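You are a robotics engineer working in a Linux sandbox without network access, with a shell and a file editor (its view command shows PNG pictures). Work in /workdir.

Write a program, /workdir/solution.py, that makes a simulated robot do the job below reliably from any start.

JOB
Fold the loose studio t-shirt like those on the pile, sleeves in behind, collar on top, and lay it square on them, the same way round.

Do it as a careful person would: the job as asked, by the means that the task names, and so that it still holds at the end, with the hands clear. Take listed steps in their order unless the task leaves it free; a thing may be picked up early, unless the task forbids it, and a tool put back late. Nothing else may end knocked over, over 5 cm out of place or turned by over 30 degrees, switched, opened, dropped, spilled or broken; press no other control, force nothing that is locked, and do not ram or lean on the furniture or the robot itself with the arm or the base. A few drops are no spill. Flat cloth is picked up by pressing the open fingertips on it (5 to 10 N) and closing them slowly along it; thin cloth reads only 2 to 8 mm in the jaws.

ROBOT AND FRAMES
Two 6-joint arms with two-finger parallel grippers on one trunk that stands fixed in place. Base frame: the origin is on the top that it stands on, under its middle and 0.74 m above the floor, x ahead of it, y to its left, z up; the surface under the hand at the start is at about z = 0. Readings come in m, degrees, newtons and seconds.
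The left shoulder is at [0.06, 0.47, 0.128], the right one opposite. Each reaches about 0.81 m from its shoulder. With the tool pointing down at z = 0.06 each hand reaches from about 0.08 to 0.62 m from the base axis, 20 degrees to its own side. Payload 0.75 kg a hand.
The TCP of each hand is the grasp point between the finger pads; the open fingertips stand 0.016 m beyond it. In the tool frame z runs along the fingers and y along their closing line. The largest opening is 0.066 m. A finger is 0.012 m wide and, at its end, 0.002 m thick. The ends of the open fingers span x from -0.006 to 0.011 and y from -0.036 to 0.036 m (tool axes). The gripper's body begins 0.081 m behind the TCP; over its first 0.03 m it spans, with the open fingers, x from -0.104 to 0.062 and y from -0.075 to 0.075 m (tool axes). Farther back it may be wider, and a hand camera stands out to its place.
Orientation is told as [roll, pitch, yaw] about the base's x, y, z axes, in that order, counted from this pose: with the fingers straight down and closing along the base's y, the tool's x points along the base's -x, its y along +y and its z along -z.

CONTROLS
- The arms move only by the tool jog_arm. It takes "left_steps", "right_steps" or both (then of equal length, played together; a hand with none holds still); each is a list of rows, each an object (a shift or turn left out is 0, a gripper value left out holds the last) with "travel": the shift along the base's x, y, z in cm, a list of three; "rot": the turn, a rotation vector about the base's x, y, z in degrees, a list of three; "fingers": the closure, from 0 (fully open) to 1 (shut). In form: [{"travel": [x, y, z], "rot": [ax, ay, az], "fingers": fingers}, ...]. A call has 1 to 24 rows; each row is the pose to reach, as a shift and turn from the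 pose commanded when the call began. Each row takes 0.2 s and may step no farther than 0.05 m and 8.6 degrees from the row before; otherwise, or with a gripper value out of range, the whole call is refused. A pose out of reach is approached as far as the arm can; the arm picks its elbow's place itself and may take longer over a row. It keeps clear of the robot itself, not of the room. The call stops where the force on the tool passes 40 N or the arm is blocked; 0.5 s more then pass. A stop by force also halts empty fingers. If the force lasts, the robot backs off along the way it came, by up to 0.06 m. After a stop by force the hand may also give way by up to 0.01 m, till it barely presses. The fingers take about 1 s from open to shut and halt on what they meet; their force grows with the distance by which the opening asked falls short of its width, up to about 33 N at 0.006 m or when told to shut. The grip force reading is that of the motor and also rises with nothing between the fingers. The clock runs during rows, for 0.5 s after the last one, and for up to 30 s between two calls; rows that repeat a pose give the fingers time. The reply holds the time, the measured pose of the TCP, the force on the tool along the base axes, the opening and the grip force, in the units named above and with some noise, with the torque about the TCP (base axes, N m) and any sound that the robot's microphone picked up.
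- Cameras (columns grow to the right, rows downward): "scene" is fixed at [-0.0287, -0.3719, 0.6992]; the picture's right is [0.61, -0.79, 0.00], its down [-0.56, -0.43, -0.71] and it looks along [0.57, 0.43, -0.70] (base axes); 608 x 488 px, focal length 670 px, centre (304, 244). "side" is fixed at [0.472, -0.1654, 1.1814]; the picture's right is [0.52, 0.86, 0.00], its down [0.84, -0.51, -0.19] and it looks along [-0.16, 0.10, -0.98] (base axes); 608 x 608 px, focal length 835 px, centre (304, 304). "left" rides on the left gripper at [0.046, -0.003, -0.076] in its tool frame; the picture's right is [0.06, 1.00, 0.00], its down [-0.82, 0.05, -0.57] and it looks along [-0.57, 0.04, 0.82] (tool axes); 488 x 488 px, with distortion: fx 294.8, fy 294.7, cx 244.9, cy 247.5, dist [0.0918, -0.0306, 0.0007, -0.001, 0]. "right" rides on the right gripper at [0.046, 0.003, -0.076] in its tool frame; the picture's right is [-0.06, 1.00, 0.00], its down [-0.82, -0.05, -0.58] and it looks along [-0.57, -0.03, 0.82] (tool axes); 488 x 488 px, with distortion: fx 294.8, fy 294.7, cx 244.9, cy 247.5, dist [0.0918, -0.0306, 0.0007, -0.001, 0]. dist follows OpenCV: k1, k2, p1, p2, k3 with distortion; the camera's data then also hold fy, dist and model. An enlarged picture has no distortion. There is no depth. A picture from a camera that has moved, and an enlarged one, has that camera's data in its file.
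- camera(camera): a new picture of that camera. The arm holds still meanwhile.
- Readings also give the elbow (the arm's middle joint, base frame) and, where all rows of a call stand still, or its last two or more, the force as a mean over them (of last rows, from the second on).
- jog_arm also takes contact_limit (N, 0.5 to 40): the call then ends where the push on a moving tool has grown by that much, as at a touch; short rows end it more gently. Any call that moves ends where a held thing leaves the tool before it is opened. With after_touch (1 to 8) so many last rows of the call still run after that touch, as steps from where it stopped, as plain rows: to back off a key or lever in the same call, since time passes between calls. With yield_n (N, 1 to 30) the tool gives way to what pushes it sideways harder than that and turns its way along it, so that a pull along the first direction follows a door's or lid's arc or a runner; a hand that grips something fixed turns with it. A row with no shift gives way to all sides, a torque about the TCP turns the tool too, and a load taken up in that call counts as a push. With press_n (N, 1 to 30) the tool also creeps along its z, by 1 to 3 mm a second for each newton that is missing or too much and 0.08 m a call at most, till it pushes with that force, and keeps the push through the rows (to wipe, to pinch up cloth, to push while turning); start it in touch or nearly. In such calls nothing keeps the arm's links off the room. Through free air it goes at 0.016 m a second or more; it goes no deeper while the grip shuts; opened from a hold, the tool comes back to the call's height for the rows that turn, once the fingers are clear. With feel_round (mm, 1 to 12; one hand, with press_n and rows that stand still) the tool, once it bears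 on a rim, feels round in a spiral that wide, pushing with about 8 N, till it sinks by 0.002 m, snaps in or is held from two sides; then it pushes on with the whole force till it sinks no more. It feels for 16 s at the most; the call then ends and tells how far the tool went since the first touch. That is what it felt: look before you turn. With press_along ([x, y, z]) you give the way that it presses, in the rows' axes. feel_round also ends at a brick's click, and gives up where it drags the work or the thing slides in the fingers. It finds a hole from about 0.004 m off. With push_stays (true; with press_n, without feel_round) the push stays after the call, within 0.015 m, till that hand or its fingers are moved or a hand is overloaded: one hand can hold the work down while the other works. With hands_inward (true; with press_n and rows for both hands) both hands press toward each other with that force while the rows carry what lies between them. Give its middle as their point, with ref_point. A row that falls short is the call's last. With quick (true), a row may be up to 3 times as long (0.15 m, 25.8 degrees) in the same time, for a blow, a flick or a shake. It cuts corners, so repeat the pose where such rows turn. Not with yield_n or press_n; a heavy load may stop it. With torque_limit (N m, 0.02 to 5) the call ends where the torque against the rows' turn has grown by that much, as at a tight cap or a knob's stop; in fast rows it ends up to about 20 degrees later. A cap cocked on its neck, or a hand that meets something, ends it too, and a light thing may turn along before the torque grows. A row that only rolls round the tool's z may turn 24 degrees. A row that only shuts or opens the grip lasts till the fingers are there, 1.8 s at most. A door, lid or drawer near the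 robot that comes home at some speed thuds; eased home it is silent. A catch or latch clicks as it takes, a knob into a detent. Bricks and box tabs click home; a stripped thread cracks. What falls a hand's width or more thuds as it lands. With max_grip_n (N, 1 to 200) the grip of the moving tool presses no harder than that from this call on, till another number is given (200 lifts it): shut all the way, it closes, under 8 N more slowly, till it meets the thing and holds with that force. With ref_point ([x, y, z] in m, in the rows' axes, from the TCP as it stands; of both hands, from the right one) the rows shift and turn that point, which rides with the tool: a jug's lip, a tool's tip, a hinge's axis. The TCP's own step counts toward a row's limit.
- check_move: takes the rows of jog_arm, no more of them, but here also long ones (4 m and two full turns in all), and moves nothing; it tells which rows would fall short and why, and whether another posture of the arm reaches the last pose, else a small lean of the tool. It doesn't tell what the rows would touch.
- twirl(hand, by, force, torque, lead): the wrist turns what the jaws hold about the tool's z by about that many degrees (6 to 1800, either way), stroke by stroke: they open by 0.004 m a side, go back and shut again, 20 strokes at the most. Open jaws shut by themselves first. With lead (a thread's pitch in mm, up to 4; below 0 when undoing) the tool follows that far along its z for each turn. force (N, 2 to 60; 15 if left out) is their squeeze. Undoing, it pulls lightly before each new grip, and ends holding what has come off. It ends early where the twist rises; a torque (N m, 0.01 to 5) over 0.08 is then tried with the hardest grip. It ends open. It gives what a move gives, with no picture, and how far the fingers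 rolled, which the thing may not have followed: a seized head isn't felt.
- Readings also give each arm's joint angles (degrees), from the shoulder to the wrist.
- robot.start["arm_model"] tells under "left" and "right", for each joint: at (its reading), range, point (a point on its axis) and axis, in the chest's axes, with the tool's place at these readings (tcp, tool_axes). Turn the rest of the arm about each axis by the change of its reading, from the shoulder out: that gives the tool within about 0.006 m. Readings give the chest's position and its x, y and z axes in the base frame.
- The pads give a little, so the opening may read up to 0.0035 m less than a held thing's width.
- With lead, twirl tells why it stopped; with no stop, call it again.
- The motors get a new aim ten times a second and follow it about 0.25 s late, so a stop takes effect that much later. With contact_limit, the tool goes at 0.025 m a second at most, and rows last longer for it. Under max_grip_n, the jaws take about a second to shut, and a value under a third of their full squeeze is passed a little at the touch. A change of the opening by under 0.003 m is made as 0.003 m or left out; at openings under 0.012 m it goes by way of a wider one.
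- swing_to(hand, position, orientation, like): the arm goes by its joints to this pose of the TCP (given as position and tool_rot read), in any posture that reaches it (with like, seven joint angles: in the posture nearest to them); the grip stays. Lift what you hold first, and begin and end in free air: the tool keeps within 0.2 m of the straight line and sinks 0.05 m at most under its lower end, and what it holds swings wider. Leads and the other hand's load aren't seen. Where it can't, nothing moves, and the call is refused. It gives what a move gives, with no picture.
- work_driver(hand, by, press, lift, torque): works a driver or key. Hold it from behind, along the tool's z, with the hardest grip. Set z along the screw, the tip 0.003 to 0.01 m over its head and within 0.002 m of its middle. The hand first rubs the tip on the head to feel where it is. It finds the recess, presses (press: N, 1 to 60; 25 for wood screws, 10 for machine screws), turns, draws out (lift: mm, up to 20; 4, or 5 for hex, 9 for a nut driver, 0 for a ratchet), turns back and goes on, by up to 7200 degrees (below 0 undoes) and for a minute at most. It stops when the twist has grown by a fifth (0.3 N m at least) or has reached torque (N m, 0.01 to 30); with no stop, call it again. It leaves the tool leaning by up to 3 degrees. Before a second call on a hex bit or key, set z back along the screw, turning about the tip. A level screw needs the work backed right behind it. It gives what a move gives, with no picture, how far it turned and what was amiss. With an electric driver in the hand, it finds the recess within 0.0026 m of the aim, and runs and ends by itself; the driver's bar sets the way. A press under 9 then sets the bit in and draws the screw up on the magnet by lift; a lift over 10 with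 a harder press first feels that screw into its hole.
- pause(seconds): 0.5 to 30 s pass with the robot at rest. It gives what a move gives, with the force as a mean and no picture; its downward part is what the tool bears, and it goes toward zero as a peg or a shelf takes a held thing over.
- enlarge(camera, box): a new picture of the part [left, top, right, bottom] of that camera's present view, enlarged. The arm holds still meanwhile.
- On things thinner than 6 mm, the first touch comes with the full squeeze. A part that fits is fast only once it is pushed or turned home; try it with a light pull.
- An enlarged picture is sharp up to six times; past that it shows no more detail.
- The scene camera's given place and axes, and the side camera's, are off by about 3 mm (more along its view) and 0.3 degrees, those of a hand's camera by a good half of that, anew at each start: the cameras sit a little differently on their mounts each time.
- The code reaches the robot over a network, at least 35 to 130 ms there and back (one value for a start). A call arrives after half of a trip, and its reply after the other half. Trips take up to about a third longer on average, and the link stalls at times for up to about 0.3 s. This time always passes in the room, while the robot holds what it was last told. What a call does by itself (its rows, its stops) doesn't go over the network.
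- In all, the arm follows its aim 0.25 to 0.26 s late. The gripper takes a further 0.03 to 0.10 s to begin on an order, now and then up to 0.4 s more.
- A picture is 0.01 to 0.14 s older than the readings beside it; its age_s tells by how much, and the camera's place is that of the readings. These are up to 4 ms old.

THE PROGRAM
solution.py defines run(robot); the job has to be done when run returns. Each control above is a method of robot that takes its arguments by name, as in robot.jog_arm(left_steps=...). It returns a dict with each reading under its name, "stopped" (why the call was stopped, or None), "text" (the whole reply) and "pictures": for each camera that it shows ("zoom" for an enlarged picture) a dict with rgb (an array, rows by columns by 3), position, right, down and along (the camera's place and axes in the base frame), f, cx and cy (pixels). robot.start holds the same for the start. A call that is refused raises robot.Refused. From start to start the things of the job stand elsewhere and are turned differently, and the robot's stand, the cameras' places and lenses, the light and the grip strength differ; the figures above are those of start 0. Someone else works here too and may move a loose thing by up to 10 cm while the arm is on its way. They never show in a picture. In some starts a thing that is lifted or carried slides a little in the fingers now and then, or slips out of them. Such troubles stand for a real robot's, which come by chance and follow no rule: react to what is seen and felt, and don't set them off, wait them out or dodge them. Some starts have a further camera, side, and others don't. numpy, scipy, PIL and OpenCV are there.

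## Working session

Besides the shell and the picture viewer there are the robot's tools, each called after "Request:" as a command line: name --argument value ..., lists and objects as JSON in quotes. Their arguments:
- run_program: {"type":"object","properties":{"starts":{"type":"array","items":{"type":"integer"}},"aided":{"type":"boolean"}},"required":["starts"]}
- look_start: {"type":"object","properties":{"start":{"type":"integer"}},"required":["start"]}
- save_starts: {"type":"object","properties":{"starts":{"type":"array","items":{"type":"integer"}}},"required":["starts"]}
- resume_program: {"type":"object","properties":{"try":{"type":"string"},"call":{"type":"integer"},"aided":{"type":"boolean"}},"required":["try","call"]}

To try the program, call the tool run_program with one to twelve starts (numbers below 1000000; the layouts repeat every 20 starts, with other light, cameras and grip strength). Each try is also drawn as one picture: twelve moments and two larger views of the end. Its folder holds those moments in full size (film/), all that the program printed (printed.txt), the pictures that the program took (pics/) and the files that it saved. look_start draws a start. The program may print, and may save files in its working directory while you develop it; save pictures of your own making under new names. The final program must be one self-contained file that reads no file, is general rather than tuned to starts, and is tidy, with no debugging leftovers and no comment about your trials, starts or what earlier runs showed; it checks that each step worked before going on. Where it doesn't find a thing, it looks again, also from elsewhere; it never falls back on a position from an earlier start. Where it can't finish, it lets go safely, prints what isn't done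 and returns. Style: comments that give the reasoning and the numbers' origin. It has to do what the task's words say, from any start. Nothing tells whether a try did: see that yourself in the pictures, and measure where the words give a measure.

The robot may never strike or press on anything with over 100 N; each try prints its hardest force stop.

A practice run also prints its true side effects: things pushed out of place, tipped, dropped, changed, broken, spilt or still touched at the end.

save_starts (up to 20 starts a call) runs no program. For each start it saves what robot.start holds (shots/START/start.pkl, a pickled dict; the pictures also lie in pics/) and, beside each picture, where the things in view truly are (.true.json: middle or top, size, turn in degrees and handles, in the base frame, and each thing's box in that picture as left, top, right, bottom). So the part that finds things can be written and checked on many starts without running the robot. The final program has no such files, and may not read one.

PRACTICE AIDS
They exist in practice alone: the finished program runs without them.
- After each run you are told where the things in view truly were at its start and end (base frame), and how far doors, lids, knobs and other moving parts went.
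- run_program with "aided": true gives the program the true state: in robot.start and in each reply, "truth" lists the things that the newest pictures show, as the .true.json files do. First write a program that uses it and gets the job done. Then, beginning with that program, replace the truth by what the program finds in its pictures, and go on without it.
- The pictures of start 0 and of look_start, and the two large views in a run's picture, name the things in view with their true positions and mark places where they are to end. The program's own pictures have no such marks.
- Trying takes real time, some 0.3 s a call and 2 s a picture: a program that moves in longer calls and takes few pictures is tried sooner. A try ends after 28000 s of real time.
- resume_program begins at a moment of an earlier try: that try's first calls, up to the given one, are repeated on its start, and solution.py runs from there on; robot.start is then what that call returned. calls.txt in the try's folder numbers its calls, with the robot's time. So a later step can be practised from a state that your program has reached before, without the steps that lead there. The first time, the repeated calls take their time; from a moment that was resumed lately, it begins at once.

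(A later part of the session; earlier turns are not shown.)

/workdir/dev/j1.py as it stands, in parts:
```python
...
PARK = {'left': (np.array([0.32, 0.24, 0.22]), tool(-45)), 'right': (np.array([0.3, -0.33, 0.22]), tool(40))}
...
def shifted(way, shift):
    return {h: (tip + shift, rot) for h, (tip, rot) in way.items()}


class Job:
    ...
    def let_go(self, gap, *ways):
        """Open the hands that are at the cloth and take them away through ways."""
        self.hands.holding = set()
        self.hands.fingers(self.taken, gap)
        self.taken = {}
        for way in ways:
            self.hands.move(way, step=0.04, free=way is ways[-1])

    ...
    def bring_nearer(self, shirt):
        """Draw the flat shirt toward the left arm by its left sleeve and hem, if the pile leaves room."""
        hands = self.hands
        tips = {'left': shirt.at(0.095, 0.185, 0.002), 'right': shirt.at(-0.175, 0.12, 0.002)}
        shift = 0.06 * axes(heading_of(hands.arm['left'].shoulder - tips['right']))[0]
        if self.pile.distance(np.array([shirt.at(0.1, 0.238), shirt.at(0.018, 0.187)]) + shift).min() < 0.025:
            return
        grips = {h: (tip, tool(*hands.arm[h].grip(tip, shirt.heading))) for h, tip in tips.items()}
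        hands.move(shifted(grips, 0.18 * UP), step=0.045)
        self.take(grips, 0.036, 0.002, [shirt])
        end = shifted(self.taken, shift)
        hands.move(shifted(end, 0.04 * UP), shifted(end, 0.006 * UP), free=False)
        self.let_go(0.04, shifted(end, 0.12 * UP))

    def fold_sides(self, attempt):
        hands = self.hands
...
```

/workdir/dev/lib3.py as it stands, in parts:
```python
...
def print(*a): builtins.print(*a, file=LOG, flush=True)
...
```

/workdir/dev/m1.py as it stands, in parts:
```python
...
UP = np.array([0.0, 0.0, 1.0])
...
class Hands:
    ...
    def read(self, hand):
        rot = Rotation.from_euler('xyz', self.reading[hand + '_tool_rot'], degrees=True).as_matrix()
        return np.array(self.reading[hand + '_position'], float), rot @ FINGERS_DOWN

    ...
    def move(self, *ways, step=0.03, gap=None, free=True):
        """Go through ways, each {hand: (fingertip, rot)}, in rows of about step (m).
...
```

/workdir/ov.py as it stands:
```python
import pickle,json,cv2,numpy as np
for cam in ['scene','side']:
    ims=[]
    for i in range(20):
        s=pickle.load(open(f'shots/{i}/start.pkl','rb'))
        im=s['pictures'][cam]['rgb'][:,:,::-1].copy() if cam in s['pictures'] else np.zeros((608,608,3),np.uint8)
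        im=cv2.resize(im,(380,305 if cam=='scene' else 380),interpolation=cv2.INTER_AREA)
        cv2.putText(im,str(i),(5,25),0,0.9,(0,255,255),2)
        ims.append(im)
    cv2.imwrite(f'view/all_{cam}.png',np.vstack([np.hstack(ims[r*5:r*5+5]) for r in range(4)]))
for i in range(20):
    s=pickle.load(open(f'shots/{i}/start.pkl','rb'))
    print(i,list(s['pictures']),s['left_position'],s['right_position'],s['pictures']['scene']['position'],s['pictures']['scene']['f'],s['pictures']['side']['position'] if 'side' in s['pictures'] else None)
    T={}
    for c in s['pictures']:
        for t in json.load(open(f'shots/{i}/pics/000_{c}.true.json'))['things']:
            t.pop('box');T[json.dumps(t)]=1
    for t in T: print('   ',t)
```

```bash
cd /workdir/dev; cat dbg1.py x1.py fake2.py mk.sh
```

```text
# ===== practice only =====
import pickle, time
np.set_printoptions(precision=4, suppress=True, linewidth=200)
LOG = open('log.txt', 'w'); DUMP = []; TR = {}
def log(*a): print(*a, file=LOG, flush=True)
def say(*a): print(*a); log(*a)
def mm(*a): return np.round(1000 * np.hstack(a)).astype(int)
def wrapm(cls, name, after):
    f = getattr(cls, name)
    def g(self, *a, **k):
        r = f(self, *a, **k); after(self, r, *a, **k); return r
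    setattr(cls, name, g)
def _send(b, r, rows, **o):
    n = [l for l in b.reading['text'].split('\n') if not l.startswith(('left_', 'right_', 'chest', 'clock', 'left joints', 'right joints', 'stops so far', 'hardest press', 'stopped in'))]
    if b.reading['stopped'] or (n and not o): say('NOTE %.1f' % b.reading['clock'], str(b.reading['stopped'])[:80], str(n)[:150])
def _move(b, r, *ways, **k):
    log('t=%.1f' % b.reading['clock'], *[f"{h} {mm(p)} err={mm(b.tip(h)[0] - p)} w={b.width(h)} q={b.angles(h).round()}" for h, (p, _) in ways[-1].items()])
def _view(e, v, camera, reply):
    for t in reply.get('truth', []):
        if 'own_corners' in t: TR['shirt'] = t
        elif t.get('size', [0])[0] == 0.18 and t['centre'][2] > 0.02: TR['pile'] = t
    import sys
    f = sys._getframe(); tag = None
    while f and not tag:
        n = f.f_code.co_name
        if n in ('find_shirt', 'find_pile', 'take', 'stack_outline'): tag = {'stack_outline': 'inspect'}.get(n, n)
        if n == 'find_fold': tag = 'strip' if f.f_locals['laid'].shape is STRIP else 'packet'
        f = f.f_back
    DUMP.append(dict(tag=tag, camera=camera, angles=v.angles, clock=e.hands.reading['clock'], error=dict(e.error), truth=reply.get('truth'), pic={k: x for k, x in reply['pictures'][camera].items() if k != 'rgb'}))
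    pickle.dump(DUMP, open('dump.pkl', 'wb'))
def tpile():
    t = TR['pile']; return Piece(PILE, [*t['centre'][:2], (t['yaw'] + 180) % 180 - 90, 0.199, 0.18])
def rel(p, q): return np.array([(np.array(q) - p.centre) @ p.along, (np.array(q) - p.centre) @ p.across])
def tshirt(p):
    if 'shirt' not in TR: return ''
    T = TR['shirt']; return 'top %d box %s own %s neck %s' % (1000 * T['top_z'], ''.join(str(mm(rel(p, q))) for q in T['corners']), ''.join(str(mm(rel(p, q))) for q in T['own_corners']), mm(rel(p, T['neck'])))
def desc(p): return '(%d %d) %.1f L %d W %d' % (*mm(p.centre[:2]), p.heading, *mm(p.length, p.width))
def dpile(p): return '' if 'pile' not in TR else 'err %s %.1f' % (mm(rel(tpile(), p.centre)), p.heading - tpile().heading)
wrapm(Hands, 'send', _send); wrapm(Hands, 'move', _move); wrapm(Eyes, 'view', _view)
wrapm(Hands, 'pinch', lambda b, r, g, *a: (say('pinch', *[b.width(h) for h in g]), log('   tips', *[mm(b.tip(h)[0] - g[h][0]) for h in g])))
_ag = Eyes.agreement
wrapm(Eyes, 'agreement', lambda e, r, v, p, *a, **k: log('agree %.2f' % r, [(x.camera, round(float(_ag(e, [x], p, *a)), 2)) for x in v]))
wrapm(Job, 'find_shirt', lambda j, r: log('shirt', desc(r), tshirt(r), *[j.hands.bias[h].round(1) for h in HANDS]))
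wrapm(Job, 'find_pile', lambda j, r, s: (log('pile', desc(j.pile), dpile(j.pile)), TR.update(p0=j.pile, t0='pile' in TR and tpile())))
wrapm(Job, 'find_fold', lambda j, r, *a: (say('S' if r[0].shape is STRIP else 'P', *mm(r[0].length, r[0].width)), log('   ', desc(r[0]), tshirt(r[0]))))
def _inspect(j, r, *a):
    say('seen', mm(r[:, 0].min(), r[:, 0].max(), r[:, 1].max(), r[:, 1].min()))
    if 'pile' in TR:
        log('    pile', dpile(j.pile), 'truly moved', mm(rel(TR['t0'], tpile().centre)), '%.0f' % (tpile().heading - TR['t0'].heading), 'in true pile frame:', tshirt(tpile()))
wrapm(Job, 'stack_outline', _inspect)
wrapm(Arm, 'grip', lambda a, r, tip, heading: log('grip', mm(tip), round(r[0] - heading), r[1]))
LAY = np.array([(0.431, -0.164), (0.427, -0.1), (0.302, -0.11), (0.431, -0.099), (0.379, -0.144), (0.42, -0.084), (0.32, -0.099), (0.412, -0.194), (0.369, -0.095), (0.426, -0.149), (0.42, -0.146), (0.427, -0.15), (0.37, -0.194), (0.398, -0.153), (0.392, -0.082), (0.349, -0.095), (0.35, -0.132), (0.423, -0.089), (0.457, -0.147), (0.433, -0.141)])
def layout(robot):
    T = [t for t in robot.start.get('truth', []) if 'own_corners' in t]
    return int(np.argmin(np.linalg.norm(LAY - T[0]['centre'][:2], axis=1))) if T else -1
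def vary(k): pass
_run = run
def run(robot):
    import traceback
    try: import os, re; vary(int((re.findall(r'start(\d+)', os.getcwd()) or [0])[0])); _run(robot)
    except Exception: t = traceback.format_exc(); log(t); print('CRASH', t[-250:])

def vary(k):
    w = {361: -18, 363: 18, 366: -18, 364: 18, 375: -18, 377: -35}.get(k, 0)
    say('w', w); X.update(wrong=w / 1000, look=1)
# smoke test with an ideal kinematic robot and perception replaced by expected places
import sys, numpy as np, os, importlib.util
sys.path.insert(0,'/workdir/dev'); from common import load, frame
os.makedirs('/tmp/fk',exist_ok=True); os.chdir('/tmp/fk')
spec=importlib.util.spec_from_file_location('sol','/workdir/solution.py'); S=importlib.util.module_from_spec(spec); spec.loader.exec_module(S)
from scipy.spatial.transform import Rotation
S.say=S.log
class Fake:
    class Refused(Exception): pass
    def __init__(s,i):
        st,s.sh,s.pl=load(i); s.i=i; s.start=st; s.r=dict(st); s.r['text']=''; s.r['stopped']=None
        b=S.Hands(s); s.arm=b.arm; s.cmd=dict(b.sent); s.q={h:b.angles(h) for h in S.HANDS}; s.warn={}
        for h in S.HANDS: s.r[h+'_grip_width']=0.006
    def note(s,k,*a):
        if k not in s.warn: s.warn[k]=1; print('  ',s.i,*k,*a)
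    def jog_arm(s,left_steps=None,right_steps=None,**kw):
        s.r=dict(s.r); n=len(left_steps or right_steps); t=int(s.r['clock']//10*10); assert n<=24
        base=dict(s.cmd)
        for k in range(n):
            for h,rows in (('left',left_steps),('right',right_steps)):
                if not rows: continue
                w=rows[k]; p0,r0=base[h]; lp,lr=s.cmd[h]
                p=p0+np.array(w['travel'])/100; r=S.turn(w['rot'])@r0
                assert np.linalg.norm(p-lp)<=0.05 and np.linalg.norm(S.turn_between(lr,r))<=8.6
                q0=s.q[h]; s.q[h]=q=s.arm[h].follow(s.q[h],p,r)
                if abs(q-q0).max()>26 or abs(q[5])>165 or abs(q[3])>165 or abs(q[4])<10 or abs(q[4])>123 or q[1]<-19: s.note(('joint',h,t),p.round(3),q.round())
                if np.linalg.norm(s.arm[h].chain(s.q[h])[0]-p)>0.003: s.note(('far',h,t),p)
                el=s.arm[h].chain(q)[2][2]
                if abs(el[1])>0.53: s.note(('elbow',h,t),el.round(3))
                s.cmd[h]=(p,r); s.r[h+'_position']=p; s.r[h+'_tool_rot']=Rotation.from_matrix(r@S.FINGERS_DOWN).as_euler('xyz',degrees=True)
                a=np.array(s.r[h+'_joint angles'],float); a[s.arm[h].joints]=s.q[h]; s.r[h+'_joint angles']=a
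            pts={}
            for h in S.HANDS:
                p,r=s.cmd[h]; P=s.arm[h].chain(s.q[h])[2]
                pts[h]=np.array([p+r@[x,y,z] for x in (-0.05,0.062) for y in (-0.075,0,0.075) for z in (-0.081,-0.13)]+[p+r@[0,y,0.016] for y in (-0.035,0.035)]+[P[2]+(P[4]-P[2])*k for k in (0.3,0.6,0.8,1)])
            d=np.linalg.norm(pts['left'][:,None]-pts['right'][None],axis=2).min()
            if d<0.06: s.note(('close',t),round(d,3),s.cmd['left'][0].round(3),s.cmd['right'][0].round(3))
            for h in S.HANDS:
                if np.hypot(*pts[h][:,:2].T).min()<0.058: s.note(('trunk',h,t),s.cmd[h][0].round(3))
        s.r['clock']+=0.2*n+0.5
        return s.r
for i in sys.argv[1:]:
    f=Fake(int(i)%20); o,u,v=frame(f.sh); t=f.pl[-1]
    shirt=S.Piece(S.FLAT,[*(o+0.1995*u),S.heading_of(u),*S.FLAT.size]); pile=S.Piece(S.PILE,[*t['centre'][:2],(t['yaw']+180)%180-90,*S.PILE.size])
    E=S.Eyes; E.look=lambda e,*c:[]; E.aim=lambda *a:0; E.outline=lambda e,v,p,*a,**k:np.array([[u,w] for u in np.linspace(-0.09,0.09,20) for w in (-0.085,0.085)])+([0,0.025*(-1)**(int(i)//20)] if p.shape is S.STACK else 0); E.agreement=lambda *a,**k:1; E.fit=lambda e,v,p,*a,**k:p
    E.printed=lambda e,v,p:-0.06*S.axes(p.heading+25)[0]
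    def search(e,shape,views,hs,others=()):
        if shape is S.FLAT: return shirt
        if shape is S.PILE: return pile
        return S.Piece(shape,[*(S.STRIP_PLACE if shape is S.STRIP else S.PACKET_PLACE+[0.02,0,0])[:2],np.mean(hs),*shape.size])
    E.search=search
    S.vary=(lambda v:(lambda k:v(int(i))))(getattr(S,"vary0",None) or S.__dict__.setdefault("vary0",S.vary)) if hasattr(S,"vary") else None
    S.Job.bring_nearer=(lambda g:(lambda j,sh:(g(j,sh),globals().update(shirt=S.Piece(S.FLAT,sh.values+[-0.017,0.068,0,0,0])))))(S.__dict__.setdefault('bn0',S.Job.bring_nearer))
    S.run(f); print(i,round(f.r['clock']))
#!/bin/bash
cd /workdir/dev; cat "$@" > /workdir/solution.py; python3 -m py_compile /workdir/solution.py && echo built; date
```

```bash
cd /workdir/dev; ./mk.sh m1.py p1.py j1.py dbg1.py x1.py; for i in 0 7 12; do OMP_NUM_THREADS=1 python3 fake2.py $i; head -40 /tmp/fk/log.txt | cut -c1-220; done
```

```text
built
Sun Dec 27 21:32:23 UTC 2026
   0 close 20 0.059 [ 0.24  -0.01   0.202] [ 0.492 -0.071  0.242]
0 119
w 0
NOTE 2.3 None ['']
t=2.3 left [254  85 334] err=[-5  6  2] w=0.006 q=[ 63.   7.  58.  -0. 100.   0.] right [ 300 -330  220] err=[-3 -3  0] w=0.006 q=[ 30. -13. 103.  -0.  94. -10.]
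NOTE 3.8 None ['']
t=3.8 left [320 240 220] err=[ 2 -3 -5] w=0.006 q=[42. -2. 91. -0. 90. -3.] right [ 305 -266  367] err=[ 5  3 -7] w=0.006 q=[ 40.  -7.  70.   0. 108.  -0.]
shirt (426 -165) 16.8 L 399 W 476  [0. 0. 0. 0. 0. 0.] [0. 0. 0. 0. 0. 0.]
NOTE 6.5 None ['']
t=6.5 left [290 250 320] err=[-5  0  1] w=0.006 q=[ 34.  -4.  75.  16. 112.  84.] right [ 300 -330  220] err=[-3 -3  6] w=0.006 q=[ 30. -13. 102.  -0.  95. -10.]
NOTE 7.2 None ['']
t=7.2 left [242 246 320] err=[-1  1 -5] w=0.006 q=[ 40.  -9.  82.  16. 110.  81.] right [ 300 -330  220] err=[ 3  2 -9] w=0.006 q=[ 30. -12. 103.   0.  93. -10.]
pile (231 238) -21.0 L 186 W 174 
grip [ 229 -147    2] -50 28
grip [559 -54   2] 0 24
grip [464  39   2] 0 16
grip [ 224 -101    2] 0 0
NOTE 9.5 None ['']
t=9.5 left [464  39 182] err=[ 9 -7  1] w=0.006 q=[ 52.  39.  41. -16.  81.  71.] right [ 224 -101  182] err=[2 2 6] w=0.006 q=[66.  9. 83.  0. 88. 49.]
NOTE 10.6 None ['']
t=10.6 left [464  39  77] err=[-1  0 -4] w=0.006 q=[ 52.  44.  50. -16.  76.  72.] right [ 224 -101   77] err=[-1 -1 -4] w=0.006 q=[ 66.  13. 100.   0.  67.  49.]
NOTE 11.3 None ['']
t=11.3 left [464  39  42] err=[ 2 -1  4] w=0.006 q=[ 52.  51.  43. -15.  81.  71.] right [ 224 -101   42] err=[0 0 0] w=0.006 q=[ 66.  16. 102.   0.  62.  49.]
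NOTE 12.2 None ['']
t=12.2 left [464  39  14] err=[-1  1 -3] w=0.006 q=[ 52.  51.  49. -15.  74.  72.] right [ 224 -101   14] err=[0 0 0] w=0.006 q=[ 66.  19. 104.   0.  57.  49.]
NOTE 15.7 None ['']
pinch 0.006 0.006
   tips [-1  1  9] [ 0  0 12]
NOTE 16.6 None ['']
t=16.6 left [463  40  42] err=[ 2 -4 25] w=0.006 q=[ 52.  51.  39. -15.  85.  70.] right [ 224 -101   42] err=[ 2  5 18] w=0.006 q=[66. 15. 99.  0. 65. 49.]
NOTE 18.1 None ['']
t=18.1 left [447  98   8] err=[  0   5 -28] w=0.006 q=[ 49.  40.  76. -17.  58.  75.] right [208 -43   8] err=[ -2  -4 -17] w=0.006 q=[71. 28. 94.  0. 58. 54.]
NOTE 18.8 None ['']
NOTE 20.1 None ['']
t=20.1 left [447  98 122] err=[-2  3 -4] w=0.006 q=[ 50.  32.  63. -15.  79.  69.] right [208 -43 122] err=[-1 -3  3] w=0.006 q=[71. 19. 81.  0. 80. 54.]
NOTE 22.6 None ['']
t=22.6 left [254  85 334] err=[ -3   5 -18] w=0.006 q=[63.  6. 64. -0. 95.  0.] right [ 300 -330  220] err=[ -4  -3 -11] w=0.006 q=[ 30. -14. 105.  -0.  92. -10.]
NOTE 24.1 None ['']
t=24.1 left [320 240 220] err=[-1  2  3] w=0.006 q=[41. -3. 91. -0. 92. -4.] right [ 301 -213  367] err=[  2   2 -10] w=0.006 q=[ 47.  -1.  63.   0. 108.  -0.]
shirt (409 -97) 16.8 L 399 W 476  [0. 0. 0. 0. 0. 0.] [0. 0. 0. 0. 0. 0.]
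grip [212 -79   2] 5 -4
grip [542  14   2] 15 32
   7 close 20 0.047 [0.404 0.068 0.176] [ 0.222 -0.11   0.156]
7 117
w 0
NOTE 2.3 None ['']
t=2.3 left [254  85 334] err=[-3  7  1] w=0.006 q=[ 63.   7.  59.   0. 100.  -0.] right [ 300 -330  220] err=[-1 -1  2] w=0.006 q=[ 30. -13. 102.  -0.  95. -10.]
NOTE 3.8 None ['']
t=3.8 left [320 240 220] err=[ 0 -4 -4] w=0.006 q=[42. -2. 91.  0. 90. -3.] right [ 312 -322  367] err=[ 3  2 -6] w=0.006 q=[ 27. -12.  74.   5. 109. -24.]
shirt (406 -195) 7.1 L 399 W 476  [0. 0. 0. 0. 0. 0.] [0. 0. 0. 0. 0. 0.]
NOTE 6.5 None ['']
t=6.5 left [290 250 320] err=[-5  0  1] w=0.006 q=[ 34.  -4.  75.  16. 111.  84.] right [ 300 -330  220] err=[ 0  0 -2] w=0.006 q=[ 30. -13. 103.  -0.  94. -10.]
NOTE 9.0 None ['']
t=9.0 left [370 271 314] err=[  8  -4 -11] w=0.006 q=[ 33.   7.  64.   0. 110.  -0.] right [ 300 -330  220] err=[2 1 1] w=0.006 q=[ 30. -12. 102.  -0.  95. -10.]
pile (419 239) -2.0 L 186 W 174 
grip [ 215 -143    2] -40 24
grip [ 555 -108    2] 0 16
grip [478   0   2] 0 32
grip [218 -97   2] 0 0
NOTE 10.9 None ['']
t=10.9 left [478   0 182] err=[ 0 -3  8] w=0.006 q=[ 59.  41.  42. -32.  73.  71.] right [218 -97 182] err=[2 0 3] w=0.006 q=[67.  9. 84.  0. 87. 60.]
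NOTE 12.0 None ['']
t=12.0 left [478   0  77] err=[3 0 0] w=0.006 q=[ 58.  50.  44. -31.  72.  71.] right [218 -97  77] err=[-1 -1 -4] w=0.006 q=[ 67.  13. 100.   0.  67.  60.]
NOTE 12.7 None ['']
t=12.7 left [478   0  42] err=[-1  0 -4] w=0.006 q=[ 58.  52.  46. -31.  70.  73.] right [218 -97  42] err=[0 0 0] w=0.006 q=[ 67.  16. 102.   0.  62.  60.]
NOTE 13.4 None ['']
t=13.4 left [478   0  14] err=[1 0 1] w=0.006 q=[ 58.  54.  47. -31.  67.  74.] right [218 -97  14] err=[0 0 0] w=0.006 q=[ 67.  19. 104.   0.  57.  60.]
NOTE 16.9 None ['']
pinch 0.006 0.006
   tips [ 1  0 13] [ 0  0 12]
NOTE 17.8 None ['']
t=17.8 left [479   1  42] err=[ 1 -2 23] w=0.006 q=[ 58.  51.  45. -31.  71.  72.] right [218 -97  42] err=[ 2  5 18] w=0.006 q=[67. 16. 99.  0. 65. 60.]
NOTE 19.3 None ['']
t=19.3 left [463  59   8] err=[ -1   2 -26] w=0.006 q=[ 56.  43.  75. -37.  52.  83.] right [202 -39   8] err=[ -2  -4 -17] w=0.006 q=[72. 28. 94.  0. 58. 65.]
NOTE 20.0 None ['']
NOTE 21.3 None ['']
t=21.3 left [463  59 122] err=[-2  1 -1] w=0.006 q=[ 56.  34.  64. -30.  69.  71.] right [202 -39 122] err=[-1 -3  4] w=0.006 q=[72. 19. 81.  0. 80. 65.]
NOTE 23.6 None ['']
t=23.6 left [254  85 334] err=[ -3   1 -26] w=0.006 q=[64.  6. 65. -0. 94.  0.] right [ 300 -330  220] err=[ -4  -3 -11] w=0.006 q=[ 30. -14. 105.  -0.  92. -10.]
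NOTE 25.1 None ['']
t=25.1 left [320 240 220] err=[-2  5  8] w=0.006 q=[41. -3. 91.  0. 93. -4.] right [ 280 -241  367] err=[  2   2 -10] w=0.006 q=[ 46.  -8.  71.   0. 107.  -0.]
shirt (389 -127) 7.1 L 399 W 476  [0. 0. 0. 0. 0. 0.] [0. 0. 0. 0. 0. 0.]
grip [198 -75   2] 0 0
grip [538 -40   2] 0 28
   12 close 10 0.054 [0.378 0.071 0.175] [ 0.193 -0.109  0.156]
12 116
w 0
NOTE 2.1 None ['']
t=2.1 left [254  85 334] err=[-3  7  2] w=0.006 q=[ 63.   7.  58.   0. 100.  -0.] right [ 300 -330  220] err=[ 3  2 -6] w=0.006 q=[ 30. -12. 103.  -0.  93. -10.]
NOTE 3.6 None ['']
t=3.6 left [320 240 220] err=[ 0 -4 -5] w=0.006 q=[42. -2. 92. -0. 90. -3.] right [ 316 -346  367] err=[0 2 2] w=0.006 q=[ 20. -11.  72.   8. 113. -48.]
shirt (364 -195) 6.5 L 399 W 476  [0. 0. 0. 0. 0. 0.] [0. 0. 0. 0. 0. 0.]
NOTE 6.3 None ['']
t=6.3 left [290 250 320] err=[-5  0  1] w=0.006 q=[ 34.  -4.  75.  16. 112.  84.] right [ 300 -330  220] err=[-1 -1 -2] w=0.006 q=[ 30. -13. 103.  -0.  94. -10.]
pile (264 213) 31.0 L 186 W 174 
grip [ 173 -142    2] -35 24
grip [ 514 -110    2] 0 4
grip [438  -1   2] 0 20
grip [177 -96   2] 0 0
NOTE 8.6 None ['']
t=8.6 left [438  -1 182] err=[ 8 -7 -3] w=0.006 q=[ 58.  38.  44. -20.  76.  68.] right [177 -96 182] err=[3 1 6] w=0.006 q=[72.  7. 86.  0. 87. 66.]
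NOTE 9.7 None ['']
t=9.7 left [438  -1  77] err=[-1  0 -4] w=0.006 q=[ 58.  45.  50. -19.  73.  69.] right [177 -96  77] err=[ 0 -1 -4] w=0.006 q=[ 73.  11. 103.   0.  66.  66.]
NOTE 10.4 None ['']
t=10.4 left [438  -1  42] err=[ 2 -1  4] w=0.006 q=[ 57.  51.  43. -18.  77.  67.] right [177 -96  42] err=[0 0 0] w=0.006 q=[ 73.  14. 105.   0.  61.  66.]
NOTE 11.3 None ['']
t=11.3 left [438  -1  14] err=[ 0  1 -3] w=0.006 q=[ 58.  51.  49. -19.  71.  69.] right [177 -96  14] err=[0 0 0] w=0.006 q=[ 73.  17. 107.   0.  56.  66.]
NOTE 14.8 None ['']
pinch 0.006 0.006
   tips [0 1 9] [ 0  0 12]
NOTE 15.7 None ['']
t=15.7 left [437   0  42] err=[ 1 -4 26] w=0.006 q=[ 58.  51.  39. -18.  81.  65.] right [177 -96  42] err=[ 2  5 18] w=0.006 q=[ 73.  13. 102.   0.  64.  66.]
NOTE 17.2 None ['']
t=17.2 left [425  59   8] err=[  1   5 -28] w=0.006 q=[ 55.  40.  76. -21.  55.  72.] right [165 -37   8] err=[ -1  -4 -17] w=0.006 q=[76. 27. 96.  0. 57. 70.]
NOTE 17.9 None ['']
NOTE 19.2 None ['']
t=19.2 left [425  59 122] err=[-1  3 -4] w=0.006 q=[ 55.  32.  64. -18.  75.  65.] right [165 -37 122] err=[-1 -3  4] w=0.006 q=[76. 17. 83.  0. 80. 70.]
NOTE 21.5 None ['']
t=21.5 left [254  85 334] err=[ -5   8 -12] w=0.006 q=[63.  5. 63. -0. 97.  0.] right [ 300 -330  220] err=[ -4  -3 -10] w=0.006 q=[ 30. -14. 105.  -0.  92. -10.]
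NOTE 23.0 None ['']
t=23.0 left [320 240 220] err=[ 1 -1 -3] w=0.006 q=[42. -2. 92. -0. 90. -3.] right [ 281 -271  367] err=[  1   3 -11] w=0.006 q=[ 39. -12.  75.   5. 108. -24.]
shirt (347 -127) 6.5 L 399 W 476  [0. 0. 0. 0. 0. 0.] [0. 0. 0. 0. 0. 0.]
grip [156 -74   2] 0 0
grip [497 -42   2] 0 16
NOTE 25.3 None ['']
t=25.3 left [156 -74 182] err=[ 4 -5 -4] w=0.006 q=[80. 36. 43.  0. 91. 86.] right [502 -82 182] err=[2 1 9] w=0.006 q=[ 45.  36.  42. -10.  83.  39.]
```

```bash
cd /workdir/dev; python3 - <<'E'
s=open('j1.py').read()
s=s.replace('''        hands.move(shifted(end, 0.04 * UP), shifted(end, 0.006 * UP), free=False)
        self.let_go(0.04, shifted(end, 0.12 * UP))
''','''        hands.move(shifted(end, 0.04 * UP), shifted(end, 0.006 * UP), free=False)
        self.let_go(0.04, shifted(end, 0.12 * UP))
        hands.move({'right': PARK['right']}, step=0.045)
''')
open('j1.py','w').write(s)
E
./mk.sh m1.py p1.py j1.py dbg1.py x1.py; OMP_NUM_THREADS=1 python3 fake2.py 0 7 12 1 3 24 26
```

```text
built
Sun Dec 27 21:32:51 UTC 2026
   0 close 20 0.059 [ 0.24  -0.01   0.202] [ 0.491 -0.072  0.245]
0 121
7 119
12 118
1 100
3 100
24 99
   6 trunk left 0 [0.06  0.148 0.271]
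26 108
```

Request:
run_program --starts '[360,380,367,387,372,392,361,363,366,364,375,377]' --aided true

```text
start 360: the program ran to its end; ended at 148 s after 95 calls; force stops 0; side effects: none; picture: runs/026_start360/film.png
truly, at the start (base frame, m): blue studio t-shirt middle [0.431, -0.164, 0.002], its own corners (two of the hem, then the upper outer ends) [[0.192, -0.079, 0.002], [0.279, -0.367, 0.002], [0.595, -0.355, 0.003], [0.462, 0.086, 0.003]], the middle of its top edge [0.604, -0.112, 0.002], 100% lying open; folded blue t-shirt middle [0.231, 0.238, 0.03], turned -111.0 degrees; folded blue t-shirt middle [0.231, 0.229, 0.01], turned -114.0 degrees
truly, at the end (base frame, m): blue studio t-shirt middle [0.214, 0.238, 0.055], its own corners (two of the hem, then the upper outer ends) [[0.305, 0.247, 0.042], [0.291, 0.166, 0.047], [0.243, 0.244, 0.045], [0.199, 0.183, 0.055]], the middle of its top edge [0.3, 0.194, 0.045], 25% lying open; folded blue t-shirt middle [0.231, 0.238, 0.03], turned -111.0 degrees; folded blue t-shirt middle [0.231, 0.229, 0.01], turned -114.0 degrees
w 0
pinch 0.0039 0.0032
pinch 0.0046 0.0037
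S 389 149
pinch 0.0071 0.008
P 195 162
pinch 0.0094
seen [-88  89  84 -88]
seen [-88  86  84 -87]
seen [-88  88  82 -88]

start 380: the program ran to its end; ended at 153 s after 95 calls; force stops 0; side effects: none; picture: runs/026_start380/film.png
truly, at the start (base frame, m): blue studio t-shirt middle [0.431, -0.164, 0.002], its own corners (two of the hem, then the upper outer ends) [[0.192, -0.079, 0.002], [0.279, -0.367, 0.002], [0.595, -0.355, 0.003], [0.462, 0.086, 0.003]], the middle of its top edge [0.604, -0.112, 0.002], 100% lying open; folded blue t-shirt middle [0.231, 0.238, 0.03], turned -111.0 degrees; folded blue t-shirt middle [0.231, 0.229, 0.01], turned -114.0 degrees
truly, at the end (base frame, m): blue studio t-shirt middle [0.221, 0.222, 0.054], its own corners (two of the hem, then the upper outer ends) [[0.291, 0.234, 0.042], [0.292, 0.173, 0.046], [0.296, 0.225, 0.051], [0.238, 0.16, 0.057]], the middle of its top edge [0.312, 0.189, 0.042], 26% lying open; folded blue t-shirt middle [0.231, 0.238, 0.03], turned -111.0 degrees; folded blue t-shirt middle [0.231, 0.229, 0.01], turned -114.0 degrees
w 0
pinch 0.0023 0.0034
pinch 0.0042 0.0038
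S 386 132
pinch 0.0087 0.008
P 192 154
pinch 0.0087
seen [-94 102  79 -96]
seen [-94 100  80 -94]
seen [-94  96  82 -92]

start 367: the program ran to its end; ended at 134 s after 95 calls; force stops 0; side effects: none; picture: runs/026_start367/film.png
truly, at the start (base frame, m): blue studio t-shirt middle [0.412, -0.194, 0.002], its own corners (two of the hem, then the upper outer ends) [[0.19, -0.07, 0.002], [0.227, -0.369, 0.002], [0.54, -0.41, 0.003], [0.483, 0.046, 0.003]], the middle of its top edge [0.591, -0.172, 0.002], 100% lying open; folded blue t-shirt middle [0.419, 0.239, 0.03], turned -92.0 degrees; folded blue t-shirt middle [0.425, 0.232, 0.01], turned -95.0 degrees
truly, at the end (base frame, m): blue studio t-shirt middle [0.409, 0.234, 0.053], its own corners (two of the hem, then the upper outer ends) [[0.494, 0.289, 0.044], [0.481, 0.207, 0.049], [0.457, 0.265, 0.045], [0.463, 0.181, 0.059]], the middle of its top edge [0.511, 0.228, 0.042], 27% lying open; folded blue t-shirt middle [0.419, 0.239, 0.03], turned -92.0 degrees; folded blue t-shirt middle [0.425, 0.232, 0.01], turned -95.0 degrees
w 0
pinch 0.003 0.004
pinch 0.0042 0.0038
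S 386 144
pinch 0.0074 0.007
P 186 168
pinch 0.0089
seen [-94  92  85 -97]
seen [-94  92  86 -97]
seen [-100   94   85  -90]

start 387: the program ran to its end; ended at 139 s after 95 calls; force stops 0; side effects: none; picture: runs/026_start387/film.png
truly, at the start (base frame, m): blue studio t-shirt middle [0.412, -0.194, 0.002], its own corners (two of the hem, then the upper outer ends) [[0.19, -0.07, 0.002], [0.227, -0.369, 0.002], [0.54, -0.41, 0.003], [0.483, 0.046, 0.003]], the middle of its top edge [0.591, -0.172, 0.002], 100% lying open; folded blue t-shirt middle [0.419, 0.239, 0.03], turned -92.0 degrees; folded blue t-shirt middle [0.425, 0.232, 0.01], turned -95.0 degrees
truly, at the end (base frame, m): blue studio t-shirt middle [0.413, 0.227, 0.053], its own corners (two of the hem, then the upper outer ends) [[0.498, 0.28, 0.046], [0.486, 0.19, 0.049], [0.457, 0.246, 0.049], [0.44, 0.159, 0.054]], the middle of its top edge [0.518, 0.229, 0.042], 28% lying open; folded blue t-shirt middle [0.419, 0.241, 0.03], turned -92.0 degrees; folded blue t-shirt middle [0.425, 0.233, 0.01], turned -95.0 degrees
w 0
pinch 0.0061 0.0083
pinch 0.0038 0.0038
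S 384 146
pinch 0.0086 0.0083
P 191 166
pinch 0.0096
seen [-97  96  87 -97]
seen [-97  96  88 -95]
seen [-99  97  88 -96]

start 372: the program ran to its end; ended at 145 s after 93 calls; force stops 0; side effects: none; picture: runs/026_start372/film.png
truly, at the start (base frame, m): blue studio t-shirt middle [0.37, -0.194, 0.002], its own corners (two of the hem, then the upper outer ends) [[0.149, -0.068, 0.002], [0.183, -0.368, 0.002], [0.496, -0.411, 0.003], [0.444, 0.046, 0.003]], the middle of its top edge [0.549, -0.174, 0.002], 100% lying open; folded blue t-shirt middle [0.264, 0.213, 0.03], turned -59.0 degrees; folded blue t-shirt middle [0.271, 0.21, 0.01], turned -62.0 degrees
truly, at the end (base frame, m): blue studio t-shirt middle [0.26, 0.205, 0.054], its own corners (two of the hem, then the upper outer ends) [[0.301, 0.306, 0.045], [0.336, 0.217, 0.048], [0.28, 0.259, 0.053], [0.33, 0.177, 0.056]], the middle of its top edge [0.346, 0.257, 0.042], 27% lying open; folded blue t-shirt middle [0.264, 0.213, 0.03], turned -59.0 degrees; folded blue t-shirt middle [0.271, 0.21, 0.01], turned -62.0 degrees
w 0
pinch 0.0028 0.0031
pinch 0.0034 0.0037
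S 386 147
pinch 0.0059 0.0062
P 189 163
pinch 0.0084
seen [-91  85  89 -88]
seen [-91  82  88 -87]
seen [-92  89  88 -86]

start 392: the program ran to its end; ended at 148 s after 93 calls; force stops 0; side effects: none; picture: runs/026_start392/film.png
truly, at the start (base frame, m): blue studio t-shirt middle [0.37, -0.194, 0.002], its own corners (two of the hem, then the upper outer ends) [[0.149, -0.068, 0.002], [0.183, -0.368, 0.002], [0.496, -0.411, 0.003], [0.444, 0.046, 0.003]], the middle of its top edge [0.549, -0.174, 0.002], 100% lying open; folded blue t-shirt middle [0.264, 0.213, 0.03], turned -59.0 degrees; folded blue t-shirt middle [0.271, 0.21, 0.01], turned -62.0 degrees
truly, at the end (base frame, m): blue studio t-shirt middle [0.256, 0.207, 0.053], its own corners (two of the hem, then the upper outer ends) [[0.294, 0.3, 0.046], [0.33, 0.238, 0.046], [0.275, 0.262, 0.061], [0.32, 0.176, 0.056]], the middle of its top edge [0.346, 0.262, 0.042], 27% lying open; folded blue t-shirt middle [0.264, 0.213, 0.03], turned -59.0 degrees; folded blue t-shirt middle [0.271, 0.21, 0.01], turned -62.0 degrees
w 0
pinch 0.0029 0.0034
pinch 0.0042 0.004
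S 384 148
pinch 0.0065 0.0086
P 184 163
pinch 0.0109
seen [-90  87  89 -80]
seen [-90  87  89 -80]
seen [-91  87  89 -82]

start 361: the program ran to its end; ended at 132 s after 86 calls; force stops 0; side effects: none; picture: runs/026_start361/film.png
truly, at the start (base frame, m): blue studio t-shirt middle [0.427, -0.1, 0.002], its own corners (two of the hem, then the upper outer ends) [[0.212, 0.036, 0.002], [0.233, -0.264, 0.003], [0.544, -0.322, 0.003], [0.512, 0.137, 0.003]], the middle of its top edge [0.607, -0.087, 0.002], 100% lying open; folded blue t-shirt middle [0.249, 0.219, 0.03], turned -107.0 degrees; folded blue t-shirt middle [0.249, 0.21, 0.01], turned -110.0 degrees
truly, at the end (base frame, m): blue studio t-shirt middle [0.236, 0.224, 0.053], its own corners (two of the hem, then the upper outer ends) [[0.316, 0.238, 0.048], [0.283, 0.148, 0.045], [0.291, 0.254, 0.054], [0.274, 0.172, 0.06]], the middle of its top edge [0.339, 0.205, 0.046], 29% lying open; folded blue t-shirt middle [0.249, 0.221, 0.03], turned -107.0 degrees; folded blue t-shirt middle [0.25, 0.212, 0.01], turned -110.0 degrees
w -18
pinch 0.0035 0.0038
S 380 148
pinch 0.007 0.0088
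P 196 168
pinch 0.0084
seen [ -92   92   78 -117]
NOTE 107.8 stopped in row 4 (left hand): the held thing left the tool; the commanded pose i []
pinch 0.008
seen [ -92   96   92 -106]
seen [ -92   96   93 -106]

start 363: the program ran to its end; ended at 115 s after 72 calls; force stops 0; side effects: none; picture: runs/026_start363/film.png
truly, at the start (base frame, m): blue studio t-shirt middle [0.431, -0.099, 0.002], its own corners (two of the hem, then the upper outer ends) [[0.215, 0.037, 0.002], [0.237, -0.264, 0.002], [0.548, -0.321, 0.003], [0.515, 0.138, 0.003]], the middle of its top edge [0.61, -0.085, 0.002], 100% lying open; folded blue t-shirt middle [0.255, 0.233, 0.03], turned -102.0 degrees; folded blue t-shirt middle [0.257, 0.225, 0.01], turned -104.0 degrees
truly, at the end (base frame, m): blue studio t-shirt middle [0.243, 0.243, 0.053], its own corners (two of the hem, then the upper outer ends) [[0.339, 0.285, 0.042], [0.32, 0.21, 0.048], [0.293, 0.276, 0.049], [0.27, 0.18, 0.054]], the middle of its top edge [0.337, 0.218, 0.045], 26% lying open; folded blue t-shirt middle [0.255, 0.233, 0.03], turned -102.0 degrees; folded blue t-shirt middle [0.257, 0.225, 0.01], turned -104.0 degrees
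w 18
pinch 0.0044 0.0039
S 382 141
pinch 0.0064 0.0069
P 193 160
pinch 0.0108
seen [-94  78  92 -88]
seen [-95  79  93 -88]
seen [-93  78  91 -87]

start 366: the program ran to its end; ended at 137 s after 86 calls; force stops 0; side effects: none; picture: runs/026_start366/film.png
truly, at the start (base frame, m): blue studio t-shirt middle [0.32, -0.099, 0.002], its own corners (two of the hem, then the upper outer ends) [[0.107, 0.04, 0.002], [0.124, -0.261, 0.003], [0.434, -0.323, 0.003], [0.407, 0.137, 0.003]], the middle of its top edge [0.5, -0.088, 0.002], 100% lying open; folded blue t-shirt middle [0.148, 0.265, 0.03], turned -81.0 degrees; folded blue t-shirt middle [0.155, 0.263, 0.01], turned -84.0 degrees
truly, at the end (base frame, m): blue studio t-shirt middle [0.135, 0.259, 0.053], its own corners (two of the hem, then the upper outer ends) [[0.185, 0.325, 0.042], [0.218, 0.227, 0.045], [0.196, 0.279, 0.042], [0.192, 0.226, 0.058]], the middle of its top edge [0.241, 0.281, 0.042], 30% lying open; folded blue t-shirt middle [0.145, 0.271, 0.03], turned -83.0 degrees; folded blue t-shirt middle [0.152, 0.267, 0.01], turned -86.0 degrees
w -18
pinch 0.0037 0.004
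S 380 146
pinch 0.0071 0.0056
P 202 173
pinch 0.0086
seen [ -98   64   88 -112]
NOTE 108.6 stopped in row 6 (left hand): the held thing left the tool; the commanded pose i []
pinch 0.0085
seen [-101   78   91  -99]
seen [-101   71   92  -94]

start 364: the program ran to its end; ended at 110 s after 74 calls; force stops 0; side effects: none; picture: runs/026_start364/film.png
truly, at the start (base frame, m): blue studio t-shirt middle [0.379, -0.144, 0.002], its own corners (two of the hem, then the upper outer ends) [[0.163, -0.008, 0.002], [0.185, -0.309, 0.002], [0.496, -0.366, 0.003], [0.463, 0.093, 0.003]], the middle of its top edge [0.558, -0.13, 0.002], 100% lying open; folded blue t-shirt middle [0.168, 0.162, 0.03], turned -70.0 degrees; folded blue t-shirt middle [0.175, 0.161, 0.01], turned -73.0 degrees
truly, at the end (base frame, m): blue studio t-shirt middle [0.156, 0.176, 0.053], its own corners (two of the hem, then the upper outer ends) [[0.229, 0.247, 0.043], [0.252, 0.187, 0.047], [0.174, 0.232, 0.051], [0.192, 0.127, 0.053]], the middle of its top edge [0.249, 0.201, 0.048], 26% lying open; folded blue t-shirt middle [0.168, 0.162, 0.03], turned -70.0 degrees; folded blue t-shirt middle [0.175, 0.161, 0.01], turned -73.0 degrees
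w 18
pinch 0.0042 0.0042
S 389 149
pinch 0.0067 0.0067
P 191 160
pinch 0.0101
seen [-90  90  99 -75]
seen [-89  92  99 -78]
seen [-90  99 102 -78]

start 375: the program ran to its end; ended at 122 s after 74 calls; force stops 0; side effects: none; picture: runs/026_start375/film.png
truly, at the start (base frame, m): blue studio t-shirt middle [0.349, -0.095, 0.002], its own corners (two of the hem, then the upper outer ends) [[0.143, 0.054, 0.002], [0.145, -0.247, 0.002], [0.452, -0.324, 0.003], [0.448, 0.136, 0.003]], the middle of its top edge [0.529, -0.093, 0.002], 100% lying open; folded blue t-shirt middle [0.355, 0.353, 0.03], turned -117.0 degrees; folded blue t-shirt middle [0.352, 0.344, 0.01], turned -119.0 degrees
truly, at the end (base frame, m): blue studio t-shirt middle [0.335, 0.338, 0.054], its own corners (two of the hem, then the upper outer ends) [[0.421, 0.335, 0.053], [0.388, 0.269, 0.045], [0.379, 0.345, 0.053], [0.363, 0.275, 0.06]], the middle of its top edge [0.431, 0.302, 0.042], 28% lying open; folded blue t-shirt middle [0.355, 0.353, 0.03], turned -117.0 degrees; folded blue t-shirt middle [0.352, 0.344, 0.01], turned -119.0 degrees
w -18
pinch 0.004 0.0043
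S 382 149
pinch 0.0073 0.0086
P 195 166
pinch 0.0125
seen [-100   97   58  -98]
seen [-100   97   61  -96]
seen [-102   98   62  -97]

start 377: the program ran to its end; ended at 140 s after 86 calls; force stops 0; side effects: none; picture: runs/026_start377/film.png
truly, at the start (base frame, m): blue studio t-shirt middle [0.423, -0.089, 0.002], its own corners (two of the hem, then the upper outer ends) [[0.201, 0.035, 0.002], [0.237, -0.263, 0.002], [0.551, -0.306, 0.003], [0.495, 0.151, 0.003]], the middle of its top edge [0.602, -0.068, 0.002], 100% lying open; folded blue t-shirt middle [0.307, 0.305, 0.03], turned -94.0 degrees; folded blue t-shirt middle [0.312, 0.298, 0.01], turned -96.0 degrees
truly, at the end (base frame, m): blue studio t-shirt middle [0.298, 0.294, 0.055], its own corners (two of the hem, then the upper outer ends) [[0.377, 0.339, 0.05], [0.375, 0.273, 0.049], [0.346, 0.326, 0.046], [0.337, 0.233, 0.059]], the middle of its top edge [0.398, 0.302, 0.042], 26% lying open; folded blue t-shirt middle [0.307, 0.308, 0.03], turned -93.0 degrees; folded blue t-shirt middle [0.312, 0.301, 0.01], turned -96.0 degrees
w -35
pinch 0.0031 0.0031
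S 380 149
pinch 0.0065 0.0082
P 192 165
pinch 0.0088
seen [ -87   83   74 -120]
pinch 0.0082
seen [-87  97  77 -85]
seen [-87  95  81 -87]
```

```bash
cd /workdir/dev; cat ov.py | head -60; python3 ov.py 026 360,380,367,387,372,392,361,363,366,364,375,377 0.15 left:-1:P 2>/dev/null; python3 -c "
from PIL import Image; print(Image.open('/workdir/view/m.png').size)"
```

```text
# ov.py RUN starts half spec... ; spec = cam:k:(x,y,z|P|R) using the run's calibrated camera
import sys, os, importlib.util
from common import *
spec=importlib.util.spec_from_file_location('sol','/workdir/dev/_mp.py'); 
open('/workdir/dev/_mp.py','w').write(open('/workdir/dev/m1.py').read()+open('/workdir/dev/p1.py').read())
S=importlib.util.module_from_spec(spec); spec.loader.exec_module(S)
class Run:
    def __init__(s,pre,st):
        s.dir=f'/workdir/runs/{pre}_start{st}'; s.D=pickle.load(open(s.dir+'/dump.pkl','rb'))
        fs=[f for f in sorted(glob.glob(s.dir+'/pics/*.png')) if not os.path.basename(f).startswith('000')]
        for d,f in zip(s.D,fs): d['file']=f; assert d['camera'] in f
        class R: start=load(int(st)%20)[0]
        s.hands=S.Hands(R); s.eyes=S.Eyes(R,s.hands)
    def pick(s,cam,k):
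        if k[0].isalpha():
            tag=k.rstrip('-0123456789'); k=k[len(tag):] or '0'
            return [d for d in s.D if d['camera']==cam and d.get('tag')==tag][int(k)]
        return [d for d in s.D if d['camera']==cam][int(k)]
    def view(s,d):
        p=loadpic(d['file']); s.eyes.error=dict(d['error']); return S.View(d['camera'],p,d['angles'])
    def pic(s,d):
        p=loadpic(d['file']); v=S.View.__new__(S.View); v.camera=d['camera']; v.angles=d['angles']; v.place=p['position']; v.axes=np.array([p[k] for k in ('right','down','along')]).T
        pl,fr=s.eyes.stand(v,d['error'][d['camera']]); p.update(position=pl,right=fr[:,0],down=fr[:,1],along=fr[:,2]); return p
    def truth(s,d):
        sh=pl=None
        for e in s.D:
            for t in e['truth'] or []:
                if 'own_corners' in t: sh=t
                elif t.get('size',[0])[0]==0.18 and t['centre'][2]>0.02: pl=t
            if e is d: break
        return sh,pl
if __name__=='__main__':
  pre=sys.argv[1]; starts=sys.argv[2].split(','); half=float(sys.argv[3]); per=int(os.environ.get('PER',6)); n=int(os.environ.get('N',300)); blocks=[]
  RS={s:Run(pre,s) for s in starts}
  for b0 in range(0,len(starts),per):
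    for sp in sys.argv[4:]:
      cam,k,where=sp.split(':'); row=[]
      for s in starts[b0:b0+per]:
        im=np.zeros((n,n,3),np.uint8)
        try:
            R=RS[s]; d=R.pick(cam,k); p=R.pic(d); yaw=0; sh,pl=R.truth(d)
            if where=='P':
                pl=pl or load(int(s)%20)[2][-1]; c=np.array(pl['centre'][:2]); z=0.055; yaw=(pl['yaw']+180)%180-90
            elif where!='R': c=np.array([float(x) for x in where.split(',')]); z=c[2]; c=c[:2]
            if where=='R': im=cv2.resize(p['rgb'][:,:,::-1],(n,n),interpolation=cv2.INTER_AREA)
            else:
                t=np.radians(yaw); u=np.array([np.cos(t),np.sin(t)]); v=np.array([-u[1],u[0]])
                im=ortho(p,c,u,v,(-half,half),(-half,half),2*half/n,z)[:n,:n,::-1].copy()
            im=np.clip(im*(215/np.percentile(im,90)),0,255).astype(np.uint8)
            if where!='R':
                px=lambda q:(int(n/2-(np.array(q[:2])-c)@v*n/2/half),int(n/2-(np.array(q[:2])-c)@u*n/2/half))
                if where=='P': cv2.rectangle(im,px(c+0.0995*u+0.09*v),px(c-0.0995*u-0.09*v),(0,200,0),1)
                if sh:
                    for j,q in enumerate(sh['own_corners']): cv2.circle(im,px(q),3,[(0,0,255),(0,0,255),(0,255,255),(0,255,255)][j],1)
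            var=open(R.dir+'/printed.txt').readline().strip()
            cv2.putText(im,s+' '+var[:12],(4,16),0,0.5,(0,0,255),1)
        except IndexError: pass
        row.append(im)
      while len(row)<per: row.append(row[0]*0)
      blocks.append(np.hstack(row))
(1800, 600)
```

View /workdir/view/m.png

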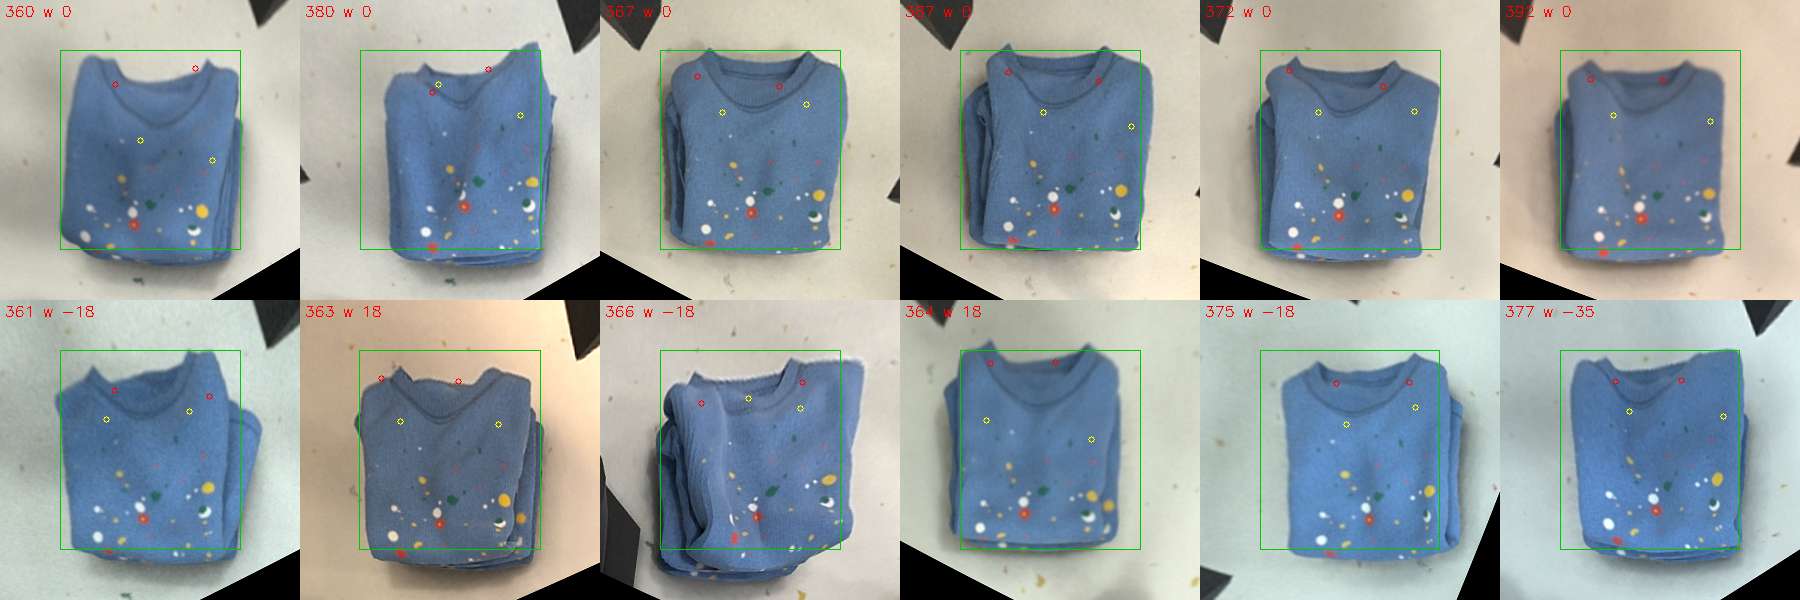

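```bash
cd /workdir/dev; PER=4 N=440 python3 ov.py 026 361,366,375,377 0.16 left:inspect0:P left:-1:P left:-1:R 2>/dev/null; grep -h "pile" /workdir/runs/026_start375/log.txt; ls /workdir/runs/026_start375/film
```

```text
pile (349 356) -27.2 L 185 W 171 err [-7  0] -0.2
pile (347 355) -26.8 L 185 W 172 err [-8 -2] 0.2
    pile err [-8 -2] 0.2 truly moved [0 0] 0 in true pile frame: top 84 box [-91  51][ -87 -104][ 97 -86][71 69] own [67 11][ 68 -60][29  2][ 43 -67] neck [ 89 -12]
    pile err [-8 -2] 0.2 truly moved [0 0] 0 in true pile frame: top 84 box [-91  51][ -87 -104][ 97 -86][71 69] own [67 11][ 68 -60][29  2][ 43 -67] neck [ 89 -12]
    pile err [-8 -2] 0.2 truly moved [0 0] 0 in true pile frame: top 76 box [-96  52][ -93 -104][ 97 -87][76 70] own [67 14][ 68 -60][25  4][ 43 -66] neck [ 91 -11]
00_0s.png
01_10s.png
02_17s.png
03_28s.png
04_40s.png
05_52s.png
06_72s.png
07_86s.png
08_94s.png
09_99s.png
10_114s.png
11_122s.png
```

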